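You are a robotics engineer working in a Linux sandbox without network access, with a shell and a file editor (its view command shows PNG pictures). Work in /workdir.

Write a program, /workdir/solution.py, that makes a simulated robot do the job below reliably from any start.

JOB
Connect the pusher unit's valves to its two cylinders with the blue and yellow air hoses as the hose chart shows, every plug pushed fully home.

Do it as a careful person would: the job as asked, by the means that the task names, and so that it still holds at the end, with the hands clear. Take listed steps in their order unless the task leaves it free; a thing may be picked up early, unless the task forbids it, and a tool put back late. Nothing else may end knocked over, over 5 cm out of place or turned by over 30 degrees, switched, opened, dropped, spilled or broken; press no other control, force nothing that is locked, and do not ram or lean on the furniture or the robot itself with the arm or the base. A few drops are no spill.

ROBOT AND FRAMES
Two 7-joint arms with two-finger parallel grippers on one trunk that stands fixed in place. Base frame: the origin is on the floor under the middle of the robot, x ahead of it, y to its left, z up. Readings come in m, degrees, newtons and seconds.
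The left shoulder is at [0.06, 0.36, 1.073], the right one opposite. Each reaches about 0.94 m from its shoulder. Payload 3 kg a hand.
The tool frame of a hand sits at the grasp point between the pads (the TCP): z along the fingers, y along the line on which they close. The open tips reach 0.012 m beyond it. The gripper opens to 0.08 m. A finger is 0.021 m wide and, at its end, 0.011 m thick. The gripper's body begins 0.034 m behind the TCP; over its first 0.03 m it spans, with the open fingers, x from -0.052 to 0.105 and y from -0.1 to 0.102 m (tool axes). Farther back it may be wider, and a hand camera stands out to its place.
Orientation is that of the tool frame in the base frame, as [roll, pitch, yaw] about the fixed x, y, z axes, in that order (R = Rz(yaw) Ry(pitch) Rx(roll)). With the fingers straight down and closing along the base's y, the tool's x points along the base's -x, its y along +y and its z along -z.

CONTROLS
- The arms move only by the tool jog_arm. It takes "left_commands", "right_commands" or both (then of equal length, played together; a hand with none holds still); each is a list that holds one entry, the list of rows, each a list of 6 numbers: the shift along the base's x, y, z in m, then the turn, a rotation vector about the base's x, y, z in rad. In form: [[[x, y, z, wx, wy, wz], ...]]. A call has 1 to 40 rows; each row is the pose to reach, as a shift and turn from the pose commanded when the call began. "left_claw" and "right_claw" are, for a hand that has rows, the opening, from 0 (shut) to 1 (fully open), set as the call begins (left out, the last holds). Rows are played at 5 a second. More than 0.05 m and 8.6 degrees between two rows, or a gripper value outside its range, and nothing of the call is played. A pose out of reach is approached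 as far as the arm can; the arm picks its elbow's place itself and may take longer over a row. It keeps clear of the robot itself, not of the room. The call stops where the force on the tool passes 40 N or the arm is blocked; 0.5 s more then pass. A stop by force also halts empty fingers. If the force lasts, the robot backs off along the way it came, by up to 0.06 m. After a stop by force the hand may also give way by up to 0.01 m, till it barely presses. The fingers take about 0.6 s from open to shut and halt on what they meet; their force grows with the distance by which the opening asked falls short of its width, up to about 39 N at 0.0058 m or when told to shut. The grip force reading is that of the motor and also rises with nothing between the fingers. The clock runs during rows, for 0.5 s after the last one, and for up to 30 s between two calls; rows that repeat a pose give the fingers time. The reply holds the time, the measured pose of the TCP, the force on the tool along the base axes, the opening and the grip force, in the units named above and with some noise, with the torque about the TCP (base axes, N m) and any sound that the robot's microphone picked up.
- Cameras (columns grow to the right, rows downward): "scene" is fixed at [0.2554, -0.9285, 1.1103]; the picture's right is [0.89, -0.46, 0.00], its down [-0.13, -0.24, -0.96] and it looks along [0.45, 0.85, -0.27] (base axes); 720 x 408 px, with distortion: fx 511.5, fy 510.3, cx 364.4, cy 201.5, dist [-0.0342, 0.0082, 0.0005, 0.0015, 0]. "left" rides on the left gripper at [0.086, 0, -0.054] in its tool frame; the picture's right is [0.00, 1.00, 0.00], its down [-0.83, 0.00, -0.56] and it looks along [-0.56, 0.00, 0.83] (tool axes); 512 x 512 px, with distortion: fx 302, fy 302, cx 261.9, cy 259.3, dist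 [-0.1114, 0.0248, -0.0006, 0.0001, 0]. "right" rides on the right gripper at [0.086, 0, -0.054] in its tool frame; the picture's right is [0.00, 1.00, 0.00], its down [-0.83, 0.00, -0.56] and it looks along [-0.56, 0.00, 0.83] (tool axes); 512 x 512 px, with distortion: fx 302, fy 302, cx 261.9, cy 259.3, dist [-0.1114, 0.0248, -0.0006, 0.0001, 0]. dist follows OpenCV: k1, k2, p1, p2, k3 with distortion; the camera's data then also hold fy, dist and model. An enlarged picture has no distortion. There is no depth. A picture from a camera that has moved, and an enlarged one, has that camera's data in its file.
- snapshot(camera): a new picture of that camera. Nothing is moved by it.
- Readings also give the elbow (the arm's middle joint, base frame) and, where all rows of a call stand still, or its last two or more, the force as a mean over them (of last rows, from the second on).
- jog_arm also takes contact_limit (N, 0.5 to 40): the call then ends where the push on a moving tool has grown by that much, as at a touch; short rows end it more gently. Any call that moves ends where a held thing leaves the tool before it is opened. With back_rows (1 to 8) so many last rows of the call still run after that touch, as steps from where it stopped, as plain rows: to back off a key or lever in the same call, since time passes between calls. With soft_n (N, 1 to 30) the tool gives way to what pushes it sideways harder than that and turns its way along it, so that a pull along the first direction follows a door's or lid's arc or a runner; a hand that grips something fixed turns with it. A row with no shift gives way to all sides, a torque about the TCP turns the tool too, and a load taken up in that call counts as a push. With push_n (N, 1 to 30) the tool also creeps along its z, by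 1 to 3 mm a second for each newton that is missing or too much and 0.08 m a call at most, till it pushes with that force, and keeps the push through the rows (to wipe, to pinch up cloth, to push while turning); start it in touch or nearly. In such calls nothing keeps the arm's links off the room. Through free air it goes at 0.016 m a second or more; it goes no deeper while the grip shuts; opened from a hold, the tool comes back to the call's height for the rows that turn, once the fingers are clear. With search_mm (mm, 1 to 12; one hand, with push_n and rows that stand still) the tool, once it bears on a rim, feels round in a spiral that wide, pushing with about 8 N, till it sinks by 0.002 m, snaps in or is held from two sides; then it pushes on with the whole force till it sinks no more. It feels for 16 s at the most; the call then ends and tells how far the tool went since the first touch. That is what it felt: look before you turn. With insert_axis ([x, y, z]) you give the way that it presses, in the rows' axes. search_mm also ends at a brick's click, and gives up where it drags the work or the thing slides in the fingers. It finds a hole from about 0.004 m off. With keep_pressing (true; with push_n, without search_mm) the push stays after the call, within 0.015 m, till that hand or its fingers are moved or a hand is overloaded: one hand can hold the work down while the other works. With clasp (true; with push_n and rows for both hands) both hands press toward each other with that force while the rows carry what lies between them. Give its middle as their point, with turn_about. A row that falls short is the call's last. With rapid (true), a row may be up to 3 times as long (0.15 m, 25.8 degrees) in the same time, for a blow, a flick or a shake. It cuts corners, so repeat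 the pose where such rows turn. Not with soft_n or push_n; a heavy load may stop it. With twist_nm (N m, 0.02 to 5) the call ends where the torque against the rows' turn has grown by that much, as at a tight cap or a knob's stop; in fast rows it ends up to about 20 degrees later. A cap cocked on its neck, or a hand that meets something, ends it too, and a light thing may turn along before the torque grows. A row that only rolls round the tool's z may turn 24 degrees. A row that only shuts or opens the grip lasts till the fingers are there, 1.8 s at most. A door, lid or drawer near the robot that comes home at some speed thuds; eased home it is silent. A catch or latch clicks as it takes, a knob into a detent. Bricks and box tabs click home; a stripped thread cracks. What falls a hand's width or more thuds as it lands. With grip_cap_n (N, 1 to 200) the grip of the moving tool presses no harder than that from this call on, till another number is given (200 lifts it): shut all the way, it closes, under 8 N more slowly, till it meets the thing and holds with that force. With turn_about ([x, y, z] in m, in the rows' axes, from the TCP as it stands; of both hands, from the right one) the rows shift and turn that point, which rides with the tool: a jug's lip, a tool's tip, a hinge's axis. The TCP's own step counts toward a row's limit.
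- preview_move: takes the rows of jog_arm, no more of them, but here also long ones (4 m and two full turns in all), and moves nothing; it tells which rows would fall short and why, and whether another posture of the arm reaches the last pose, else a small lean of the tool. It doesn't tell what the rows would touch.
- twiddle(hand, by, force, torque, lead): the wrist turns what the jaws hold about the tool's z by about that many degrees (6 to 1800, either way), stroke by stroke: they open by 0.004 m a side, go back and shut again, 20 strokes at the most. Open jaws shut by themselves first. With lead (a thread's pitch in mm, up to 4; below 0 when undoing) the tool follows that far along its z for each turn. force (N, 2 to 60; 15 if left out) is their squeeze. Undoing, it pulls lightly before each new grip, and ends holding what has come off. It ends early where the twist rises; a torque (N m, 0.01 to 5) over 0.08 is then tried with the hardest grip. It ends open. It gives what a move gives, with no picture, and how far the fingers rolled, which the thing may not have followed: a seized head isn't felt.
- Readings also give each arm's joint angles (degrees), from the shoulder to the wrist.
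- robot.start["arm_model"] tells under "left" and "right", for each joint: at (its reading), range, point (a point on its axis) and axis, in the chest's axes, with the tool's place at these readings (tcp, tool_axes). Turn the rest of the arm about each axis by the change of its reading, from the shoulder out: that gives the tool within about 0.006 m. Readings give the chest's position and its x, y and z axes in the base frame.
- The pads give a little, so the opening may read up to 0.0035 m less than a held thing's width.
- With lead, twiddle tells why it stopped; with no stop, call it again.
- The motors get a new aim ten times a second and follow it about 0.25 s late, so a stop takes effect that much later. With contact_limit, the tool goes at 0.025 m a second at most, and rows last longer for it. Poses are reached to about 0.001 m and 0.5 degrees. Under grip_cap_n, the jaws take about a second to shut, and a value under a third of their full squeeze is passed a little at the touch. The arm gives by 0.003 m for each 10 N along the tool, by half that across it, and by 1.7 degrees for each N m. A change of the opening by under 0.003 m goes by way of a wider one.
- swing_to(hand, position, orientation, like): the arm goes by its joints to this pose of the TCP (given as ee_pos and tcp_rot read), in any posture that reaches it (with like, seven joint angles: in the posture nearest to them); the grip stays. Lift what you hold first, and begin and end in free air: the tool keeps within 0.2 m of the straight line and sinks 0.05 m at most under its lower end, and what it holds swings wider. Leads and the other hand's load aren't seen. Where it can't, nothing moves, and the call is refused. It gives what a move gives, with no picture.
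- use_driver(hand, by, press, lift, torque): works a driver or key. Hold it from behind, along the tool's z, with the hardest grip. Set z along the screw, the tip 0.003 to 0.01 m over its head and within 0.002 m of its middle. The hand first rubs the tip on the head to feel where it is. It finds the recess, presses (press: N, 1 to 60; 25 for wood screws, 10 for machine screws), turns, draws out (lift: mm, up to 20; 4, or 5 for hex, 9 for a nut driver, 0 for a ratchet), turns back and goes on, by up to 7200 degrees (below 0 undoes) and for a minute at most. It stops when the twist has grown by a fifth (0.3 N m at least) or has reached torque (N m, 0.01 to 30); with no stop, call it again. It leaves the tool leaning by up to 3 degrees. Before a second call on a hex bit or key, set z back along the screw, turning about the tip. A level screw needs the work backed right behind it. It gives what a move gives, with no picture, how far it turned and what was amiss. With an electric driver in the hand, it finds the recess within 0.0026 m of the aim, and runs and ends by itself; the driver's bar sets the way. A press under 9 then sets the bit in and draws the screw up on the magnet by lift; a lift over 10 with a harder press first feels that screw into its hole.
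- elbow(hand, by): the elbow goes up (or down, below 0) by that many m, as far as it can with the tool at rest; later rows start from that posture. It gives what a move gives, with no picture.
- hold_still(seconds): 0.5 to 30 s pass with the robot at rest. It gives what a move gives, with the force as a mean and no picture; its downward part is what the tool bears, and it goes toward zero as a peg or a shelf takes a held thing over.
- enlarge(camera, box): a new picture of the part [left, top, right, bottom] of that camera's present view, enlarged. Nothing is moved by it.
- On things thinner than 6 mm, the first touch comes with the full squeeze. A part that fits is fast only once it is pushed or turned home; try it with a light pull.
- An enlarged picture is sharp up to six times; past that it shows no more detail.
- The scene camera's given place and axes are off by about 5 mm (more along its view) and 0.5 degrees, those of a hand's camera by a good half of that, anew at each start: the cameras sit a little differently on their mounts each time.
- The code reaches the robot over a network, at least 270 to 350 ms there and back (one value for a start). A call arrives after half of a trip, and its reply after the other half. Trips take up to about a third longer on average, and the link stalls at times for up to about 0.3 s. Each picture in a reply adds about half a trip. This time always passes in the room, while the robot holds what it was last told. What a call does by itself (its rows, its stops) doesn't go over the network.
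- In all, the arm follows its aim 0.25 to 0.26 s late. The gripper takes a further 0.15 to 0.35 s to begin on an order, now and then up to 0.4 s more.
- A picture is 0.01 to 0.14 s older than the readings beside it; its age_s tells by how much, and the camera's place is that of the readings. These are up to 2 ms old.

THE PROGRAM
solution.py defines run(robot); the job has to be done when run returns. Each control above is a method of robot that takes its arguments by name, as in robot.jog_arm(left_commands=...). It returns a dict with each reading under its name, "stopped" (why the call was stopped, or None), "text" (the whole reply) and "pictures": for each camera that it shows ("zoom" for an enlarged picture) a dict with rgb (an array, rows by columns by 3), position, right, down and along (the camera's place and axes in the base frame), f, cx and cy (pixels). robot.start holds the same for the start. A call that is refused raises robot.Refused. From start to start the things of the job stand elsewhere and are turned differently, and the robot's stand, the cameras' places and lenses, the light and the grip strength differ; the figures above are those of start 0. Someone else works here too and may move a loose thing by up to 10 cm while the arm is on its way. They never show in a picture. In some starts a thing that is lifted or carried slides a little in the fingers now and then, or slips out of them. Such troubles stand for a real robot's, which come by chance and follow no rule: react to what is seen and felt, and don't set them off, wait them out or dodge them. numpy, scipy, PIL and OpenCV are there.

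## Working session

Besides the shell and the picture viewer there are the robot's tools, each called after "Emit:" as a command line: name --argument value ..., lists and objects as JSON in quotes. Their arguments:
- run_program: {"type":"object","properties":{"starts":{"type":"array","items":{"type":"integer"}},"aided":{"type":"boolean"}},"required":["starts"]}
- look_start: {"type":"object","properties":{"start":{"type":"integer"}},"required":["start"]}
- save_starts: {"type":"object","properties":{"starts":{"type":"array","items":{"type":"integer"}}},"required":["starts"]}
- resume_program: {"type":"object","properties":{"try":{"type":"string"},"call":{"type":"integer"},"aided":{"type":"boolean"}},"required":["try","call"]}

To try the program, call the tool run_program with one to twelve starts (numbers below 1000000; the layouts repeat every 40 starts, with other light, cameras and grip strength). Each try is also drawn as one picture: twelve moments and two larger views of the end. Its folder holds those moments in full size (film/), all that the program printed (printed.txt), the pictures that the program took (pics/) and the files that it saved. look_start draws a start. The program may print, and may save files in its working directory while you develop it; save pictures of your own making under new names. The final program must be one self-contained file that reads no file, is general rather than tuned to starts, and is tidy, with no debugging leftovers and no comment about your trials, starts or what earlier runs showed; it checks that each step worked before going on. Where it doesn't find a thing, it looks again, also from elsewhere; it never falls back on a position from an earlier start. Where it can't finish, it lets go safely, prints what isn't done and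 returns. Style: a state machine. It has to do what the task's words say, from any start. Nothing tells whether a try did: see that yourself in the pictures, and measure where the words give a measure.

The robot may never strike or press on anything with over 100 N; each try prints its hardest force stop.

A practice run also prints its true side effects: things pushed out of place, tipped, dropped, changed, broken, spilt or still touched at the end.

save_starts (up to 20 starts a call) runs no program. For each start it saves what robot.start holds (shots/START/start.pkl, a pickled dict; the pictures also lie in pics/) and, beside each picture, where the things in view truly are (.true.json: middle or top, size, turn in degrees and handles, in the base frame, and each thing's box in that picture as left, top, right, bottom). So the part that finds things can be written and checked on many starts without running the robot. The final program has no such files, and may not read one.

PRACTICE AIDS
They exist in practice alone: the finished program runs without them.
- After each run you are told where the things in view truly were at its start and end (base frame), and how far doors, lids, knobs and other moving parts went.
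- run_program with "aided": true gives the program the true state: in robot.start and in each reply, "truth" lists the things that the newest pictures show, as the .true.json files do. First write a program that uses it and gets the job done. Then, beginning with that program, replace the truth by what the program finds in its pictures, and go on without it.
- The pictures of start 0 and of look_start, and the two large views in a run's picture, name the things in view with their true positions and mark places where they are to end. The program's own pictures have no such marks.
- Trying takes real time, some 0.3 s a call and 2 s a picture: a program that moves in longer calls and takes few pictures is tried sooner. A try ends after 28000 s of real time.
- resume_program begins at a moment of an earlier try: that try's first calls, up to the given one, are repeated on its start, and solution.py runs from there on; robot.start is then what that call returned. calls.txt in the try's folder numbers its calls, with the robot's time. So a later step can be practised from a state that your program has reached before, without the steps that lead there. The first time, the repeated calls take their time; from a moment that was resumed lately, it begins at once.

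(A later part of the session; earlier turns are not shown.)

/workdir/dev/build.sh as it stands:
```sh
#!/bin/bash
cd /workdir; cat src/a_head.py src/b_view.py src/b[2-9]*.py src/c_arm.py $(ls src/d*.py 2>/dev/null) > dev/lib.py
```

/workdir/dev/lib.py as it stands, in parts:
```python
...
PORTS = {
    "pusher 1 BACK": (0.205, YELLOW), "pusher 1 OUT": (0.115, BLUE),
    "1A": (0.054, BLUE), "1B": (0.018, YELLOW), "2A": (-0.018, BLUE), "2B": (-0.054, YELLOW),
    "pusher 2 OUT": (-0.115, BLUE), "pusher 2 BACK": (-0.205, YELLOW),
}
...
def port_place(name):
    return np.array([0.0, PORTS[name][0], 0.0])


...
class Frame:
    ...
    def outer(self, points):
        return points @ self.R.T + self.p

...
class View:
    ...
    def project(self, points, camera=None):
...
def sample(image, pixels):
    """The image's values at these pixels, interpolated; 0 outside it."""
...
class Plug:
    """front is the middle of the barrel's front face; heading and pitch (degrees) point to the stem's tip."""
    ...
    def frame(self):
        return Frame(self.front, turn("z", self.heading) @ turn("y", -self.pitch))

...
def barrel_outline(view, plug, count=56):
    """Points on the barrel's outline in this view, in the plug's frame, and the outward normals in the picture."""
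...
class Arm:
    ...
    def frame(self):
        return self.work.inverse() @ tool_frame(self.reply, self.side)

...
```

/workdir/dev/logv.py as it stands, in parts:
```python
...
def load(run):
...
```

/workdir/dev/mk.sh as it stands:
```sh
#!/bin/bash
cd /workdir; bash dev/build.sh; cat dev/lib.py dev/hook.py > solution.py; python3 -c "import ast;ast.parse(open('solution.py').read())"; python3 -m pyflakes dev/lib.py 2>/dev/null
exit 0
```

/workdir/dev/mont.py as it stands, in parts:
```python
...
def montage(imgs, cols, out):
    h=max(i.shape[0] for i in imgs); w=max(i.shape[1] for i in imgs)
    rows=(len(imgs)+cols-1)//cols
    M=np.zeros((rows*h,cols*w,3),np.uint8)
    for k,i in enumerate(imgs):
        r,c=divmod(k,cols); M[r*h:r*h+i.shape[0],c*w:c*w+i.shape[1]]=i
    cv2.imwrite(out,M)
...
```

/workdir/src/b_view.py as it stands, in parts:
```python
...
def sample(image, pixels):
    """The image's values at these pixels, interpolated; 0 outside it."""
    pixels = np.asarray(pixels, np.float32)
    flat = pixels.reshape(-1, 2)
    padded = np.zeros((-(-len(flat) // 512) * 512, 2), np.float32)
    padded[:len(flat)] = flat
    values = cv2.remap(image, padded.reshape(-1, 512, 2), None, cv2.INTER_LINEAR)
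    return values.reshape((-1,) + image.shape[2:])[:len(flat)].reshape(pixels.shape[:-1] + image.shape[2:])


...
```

View /workdir/dev/m.png

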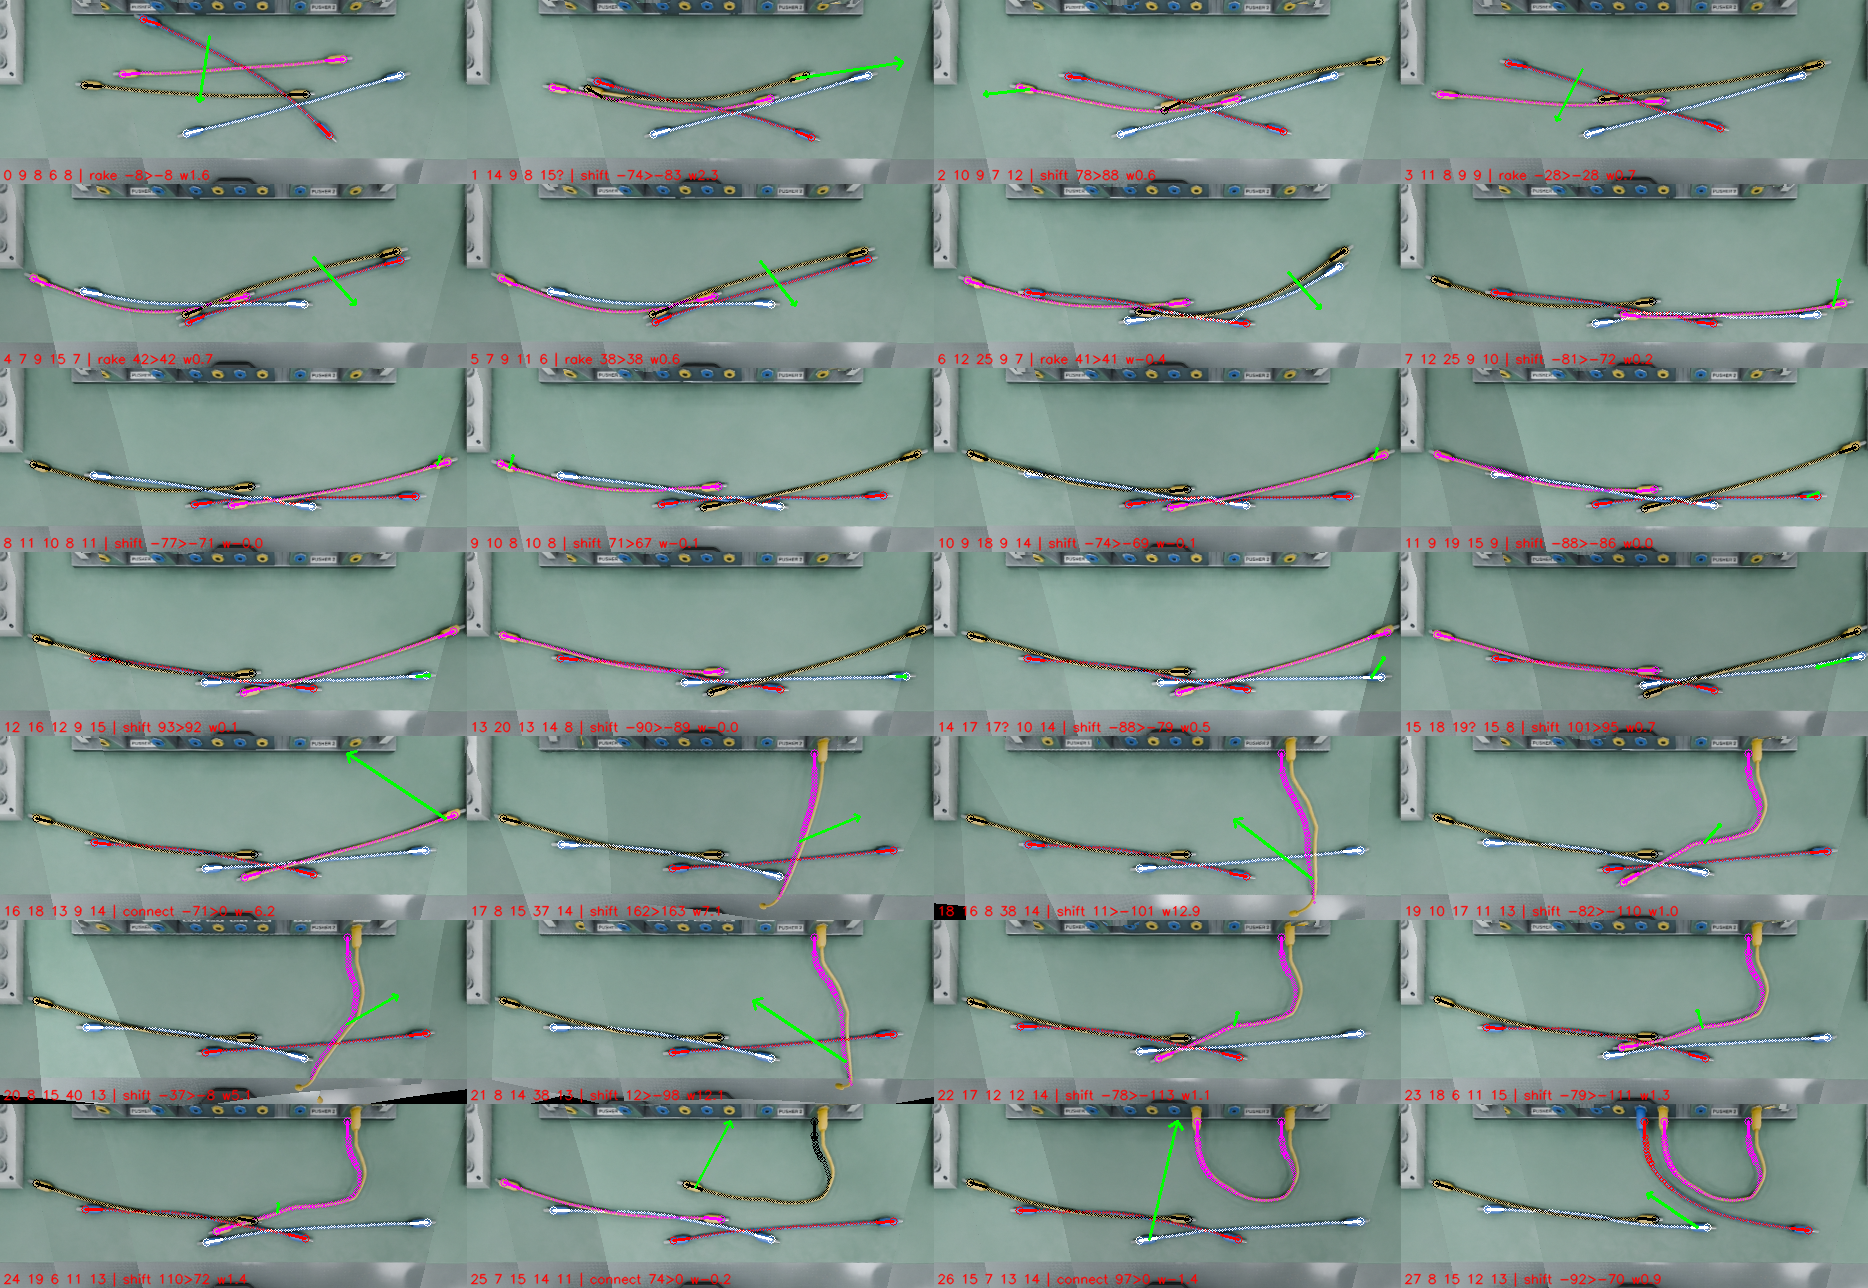

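```bash
cd /workdir && OMP_NUM_THREADS=1 python3 dev/logv.py runs/015_start11 0 27 && cp dev/m.png dev/m0.png && OMP_NUM_THREADS=1 python3 dev/logv.py runs/015_start9 0 23
```

```text
(no output)
```

View /workdir/dev/m0.png

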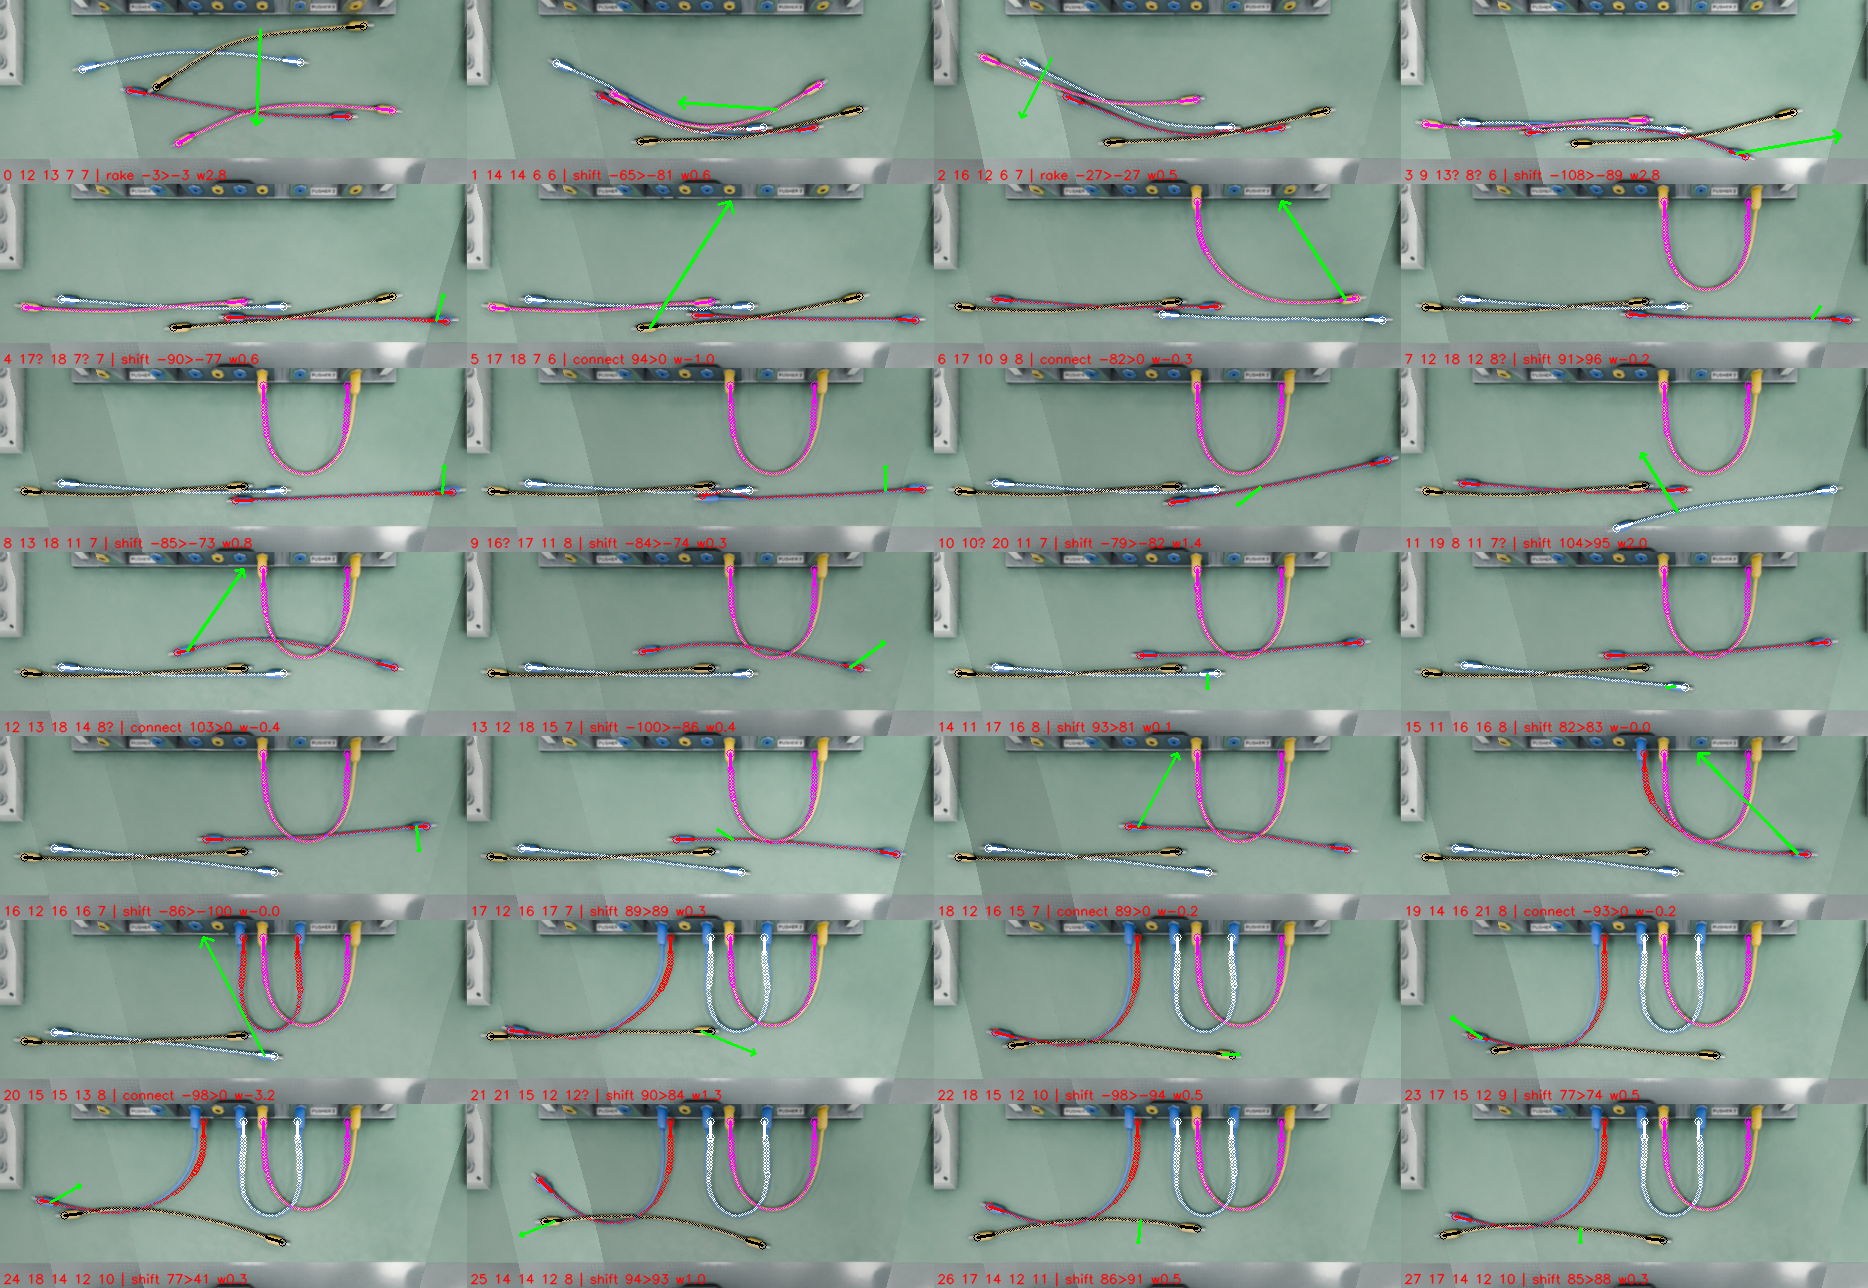

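View /workdir/dev/m.png

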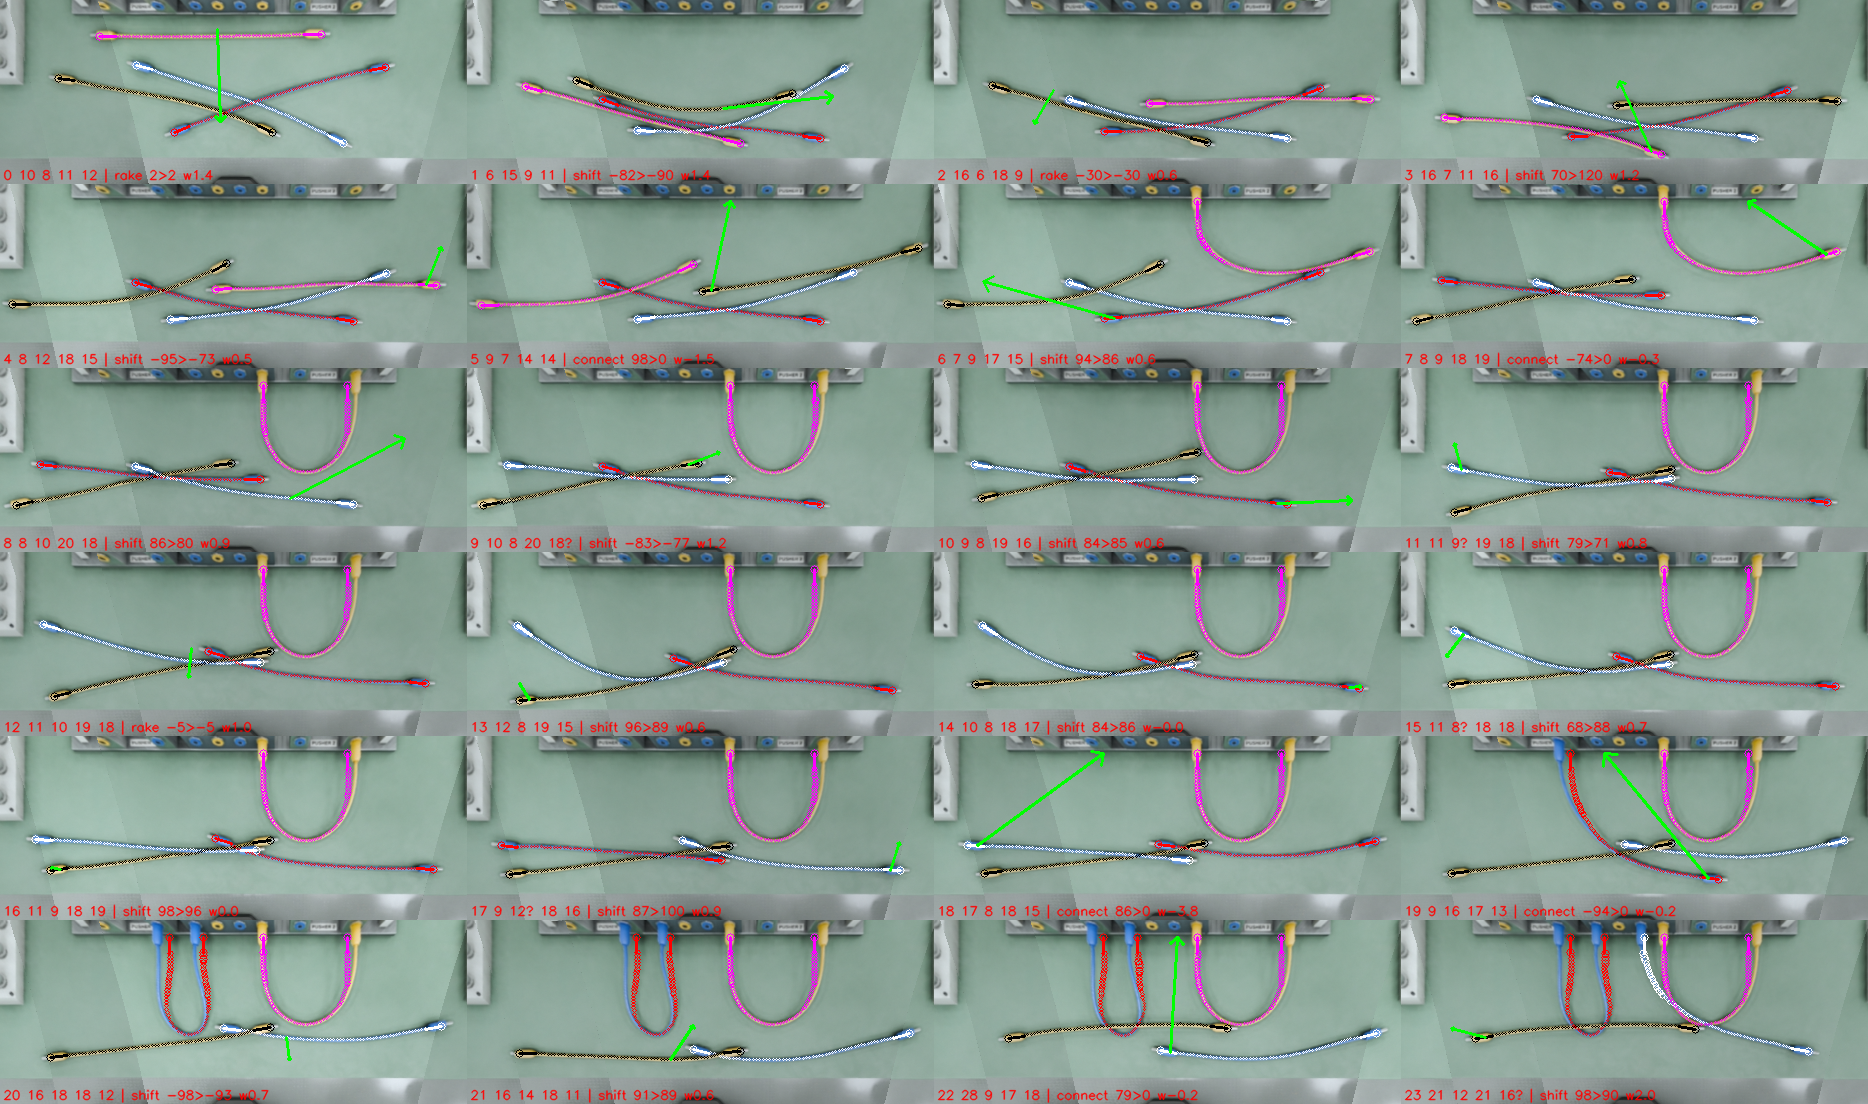

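```bash
cd /workdir && cat > dev/t9.py <<'E'
import sys; sys.path.insert(0,'dev')
from logv import *
ims=[]
for run,idx in (('runs/012_start8',-1),('runs/015_start12',-1)):
    LOG,view,fs=load(run); e=[e for e in LOG if e[0]=='survey'][idx]
    V=[view(i) for i in range(e[1]-4,e[1])]
    for name in L.PORTS:
        p=L.port_place(name); v=min(V,key=lambda v:abs(v.camera.p[1]-p[1])+0.3*abs(v.camera.p[0]))
        x,y=np.meshgrid(np.arange(0.012,-0.045,-0.0003),np.arange(0.018,-0.018,-0.0003),indexing='ij')
        im=L.sample(v.rgb,v.project(np.stack([x,y+p[1],0*x],-1))); ims.append(im[...,::-1].copy())
montage(ims,8,'dev/m.png')
E
python3 dev/t9.py
cat > dev/t10.py <<'E'
import sys; sys.path.insert(0,'dev')
from logv import *
E_,F=[],[]
for run in sys.argv[1:]:
    LOG,view,fs=load(run)
    for e in [e for e in LOG if e[0]=='survey']:
        V=[view(i) for i in range(e[1]-4,e[1])]
        for name,(y,c) in L.PORTS.items():
            pts=L.port_place(name)+np.outer([-0.008,-0.014,-0.020,-0.026],[1,0,0]); tot=0; n=0
            for v in V:
                px=v.project(pts); own=[cv2.GaussianBlur(m,(0,0),1.0) for m in v.masks]; cl=L.sample(v.clear,px)
                tot=tot+cl*-np.log(0.1+0.9*np.maximum(L.sample(own[c],px),0.35*L.sample(own[1-c],px))); n=n+cl
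            cost=((tot+0.135)/(n+0.15))
            (F if name in e[3] else E_).append((cost.max().round(2),run[-7:],name,e[1]))
print('empty',sorted(E_)[:10]); print('full',sorted(F)[-8:])
E
OMP_NUM_THREADS=1 python3 dev/t10.py runs/015_*
```

```text
empty [(np.float32(0.03), 'start16', '2A', 131), (np.float32(0.03), 'start16', '2A', 136), (np.float32(0.03), 'start16', '2A', 141), (np.float32(0.03), 'start16', '2A', 152), (np.float32(0.03), 'start16', '2A', 157), (np.float32(0.03), 'start16', '2A', 162), (np.float32(0.04), 'start16', 'pusher 2 BACK', 85), (np.float32(1.98), 'start11', 'pusher 2 BACK', 10), (np.float32(2.11), 'start16', 'pusher 2 OUT', 10), (np.float32(2.2), '_start3', 'pusher 1 BACK', 10)]
full [(np.float32(0.17), 'start14', 'pusher 1 BACK', 96), (np.float32(0.17), 'start14', 'pusher 1 BACK', 117), (np.float32(0.18), 'start14', 'pusher 1 BACK', 107), (np.float32(0.18), 'start14', 'pusher 1 BACK', 129), (np.float32(0.22), '_start3', 'pusher 1 BACK', 126), (np.float32(0.22), '_start9', 'pusher 1 BACK', 147), (np.float32(0.23), '_start3', 'pusher 1 BACK', 111), (np.float32(0.23), '_start3', 'pusher 1 BACK', 120)]
```

View /workdir/dev/m.png

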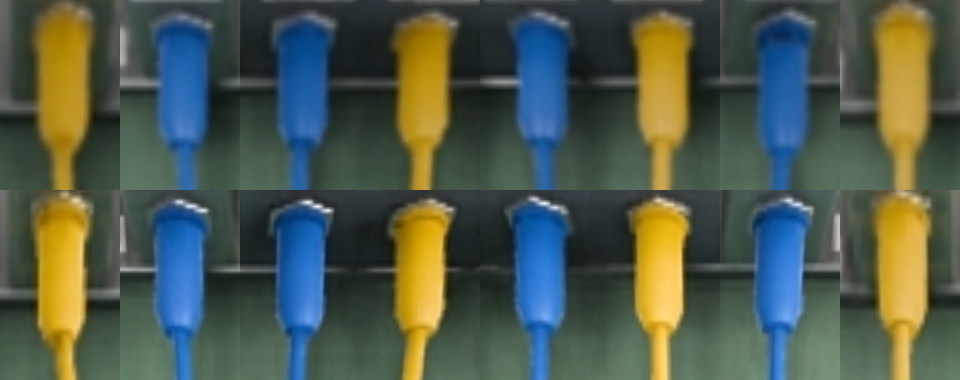

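```bash
cd /workdir && cat > dev/t11.py <<'E'
import sys; sys.path.insert(0,'dev')
from logv import *
def standing_out(views, port):
    plug = L.Plug(L.PORTS[port][1], L.port_place(port), 0.0)
    gaps=np.arange(-0.003,0.013,0.00025)
    total=np.zeros(len(gaps))
    for view in views:
        points,normals=L.barrel_outline(view,plug,120)
        back=(points[:,0]<-L.SHOULDER+0.0005)&(L.sample(view.clear,view.project(plug.frame.outer(points)))>0.99)
        px=view.project(plug.front+points[back]-gaps[:,None,None]*[1,0,0])
        m=view.masks[plug.colour]
        for s in (0.7,1.4,2.1):
            total+=(L.sample(m,px-s*normals[back])-L.sample(m,px+s*normals[back])).sum(1)
    return gaps[total.argmax()]
for run in sys.argv[1:]:
    LOG,view,fs=load(run); R={}
    for e in [e for e in LOG if e[0]=='survey']:
        ports={p['port'] for h in e[2] for p in h['plugs'] if p and p['port']}
        if not ports: continue
        V=[view(i) for i in range(e[1]-4,e[1])]
        for p in ports: R.setdefault(p,[]).append(1000*standing_out(V,p))
    print(run[5:],' '.join('%s %.1f..%.1f'%(k.replace('pusher ','').replace(' ',''),min(v),max(v)) for k,v in sorted(R.items())))
E
OMP_NUM_THREADS=1 python3 dev/t11.py runs/012_start{3,6,7,8,11} runs/015_*
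```

```text
Traceback (most recent call last):
  File "/workdir/dev/t11.py", line 21, in <module>
    for p in ports: R.setdefault(p,[]).append(1000*standing_out(V,p))
                                                   ~~~~~~~~~~~~^^^^^
  File "/workdir/dev/t11.py", line 13, in standing_out
    total+=(L.sample(m,px-s*normals[back])-L.sample(m,px+s*normals[back])).sum(1)
            ~~~~~~~~^^^^^^^^^^^^^^^^^^^^^^
  File "/workdir/dev/lib.py", line 163, in sample
    values = cv2.remap(image, padded.reshape(-1, 512, 2), None, cv2.INTER_LINEAR)
cv2.error: OpenCV(4.12.0) /io/opencv/modules/imgproc/src/imgwarp.cpp:1703: error: (-215:Assertion failed) !_map1.empty() in function 'remap'
```

```bash
cd /workdir && sed -i 's|padded = np.zeros((-(-len(flat) // 512) \* 512, 2), np.float32)|padded = np.zeros(((len(flat) // 512 + 1) * 512, 2), np.float32)|' src/b_view.py && bash dev/mk.sh && OMP_NUM_THREADS=1 python3 dev/t11.py runs/012_start{3,6,7,8,11} runs/015_*
```

```text
012_start3 1A 1.3..1.8 1OUT 4.8..6.3
012_start6 1A 2.3..2.3 1B 3.3..3.8 2A 1.3..2.0 2B 2.8..3.3 1BACK 2.3..2.5 1OUT 1.5..1.5 2BACK 2.8..2.8 2OUT 1.3..1.5
012_start7 1A 3.0..3.3 1B 4.3..5.0 2A 2.8..3.0 2B 4.5..4.8 1BACK 4.8..5.3 1OUT 2.5..2.5 2BACK 3.5..3.5 2OUT 2.5..2.8
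012_start8 1A 2.5..2.8 1B 3.8..4.8 2A 3.0..3.3 2B 4.3..5.5 1BACK 4.3..4.8 1OUT 3.3..3.3 2BACK 3.8..4.5 2OUT 5.3..5.5
012_start11 1A 1.5..2.0 2B 2.3..3.0 1OUT 2.0..4.8 2BACK 2.5..3.3
015_start10 1A 0.8..1.0 1B 2.3..3.5 2A 0.5..1.0 2B 2.0..3.0 1BACK 3.5..4.0 1OUT 1.0..1.3 2BACK 2.3..3.0 2OUT 0.3..0.3
015_start11 1A 2.0..2.5 2A 2.5..2.8 2B 2.5..3.3 2BACK 2.8..3.3 2OUT 1.5..1.8
015_start12 1A 1.5..2.3 1B 3.3..3.3 2A 1.3..1.8 2B 2.5..2.8 1BACK 4.3..4.5 1OUT 1.8..2.0 2BACK 2.3..2.5 2OUT 1.0..1.0
015_start14 1A 1.5..2.0 1B 3.5..3.8 2A 1.5..2.0 2B 2.5..3.0 1BACK 2.0..2.5 1OUT 1.5..1.8 2BACK 3.0..3.3 2OUT 1.3..1.3
015_start16 1B 3.0..3.8 2A 2.8..3.8 2B 2.8..3.3 1BACK 3.0..3.5 2BACK 2.3..2.5
015_start3 1A 1.3..1.8 1B 3.8..4.3 2A 1.8..2.5 2B 2.3..3.5 1BACK 3.3..3.3 1OUT 2.5..2.5 2BACK 2.8..3.3 2OUT 1.8..1.8
015_start4 2A 2.5..2.5 2B 2.8..3.0 2BACK 2.5..3.3
015_start9 1A 1.5..2.3 1B 3.5..3.8 2A 1.3..2.0 2B 2.5..3.3 1BACK 2.8..3.0 1OUT 1.3..1.5 2BACK 2.0..2.5 2OUT 1.0..1.0
```

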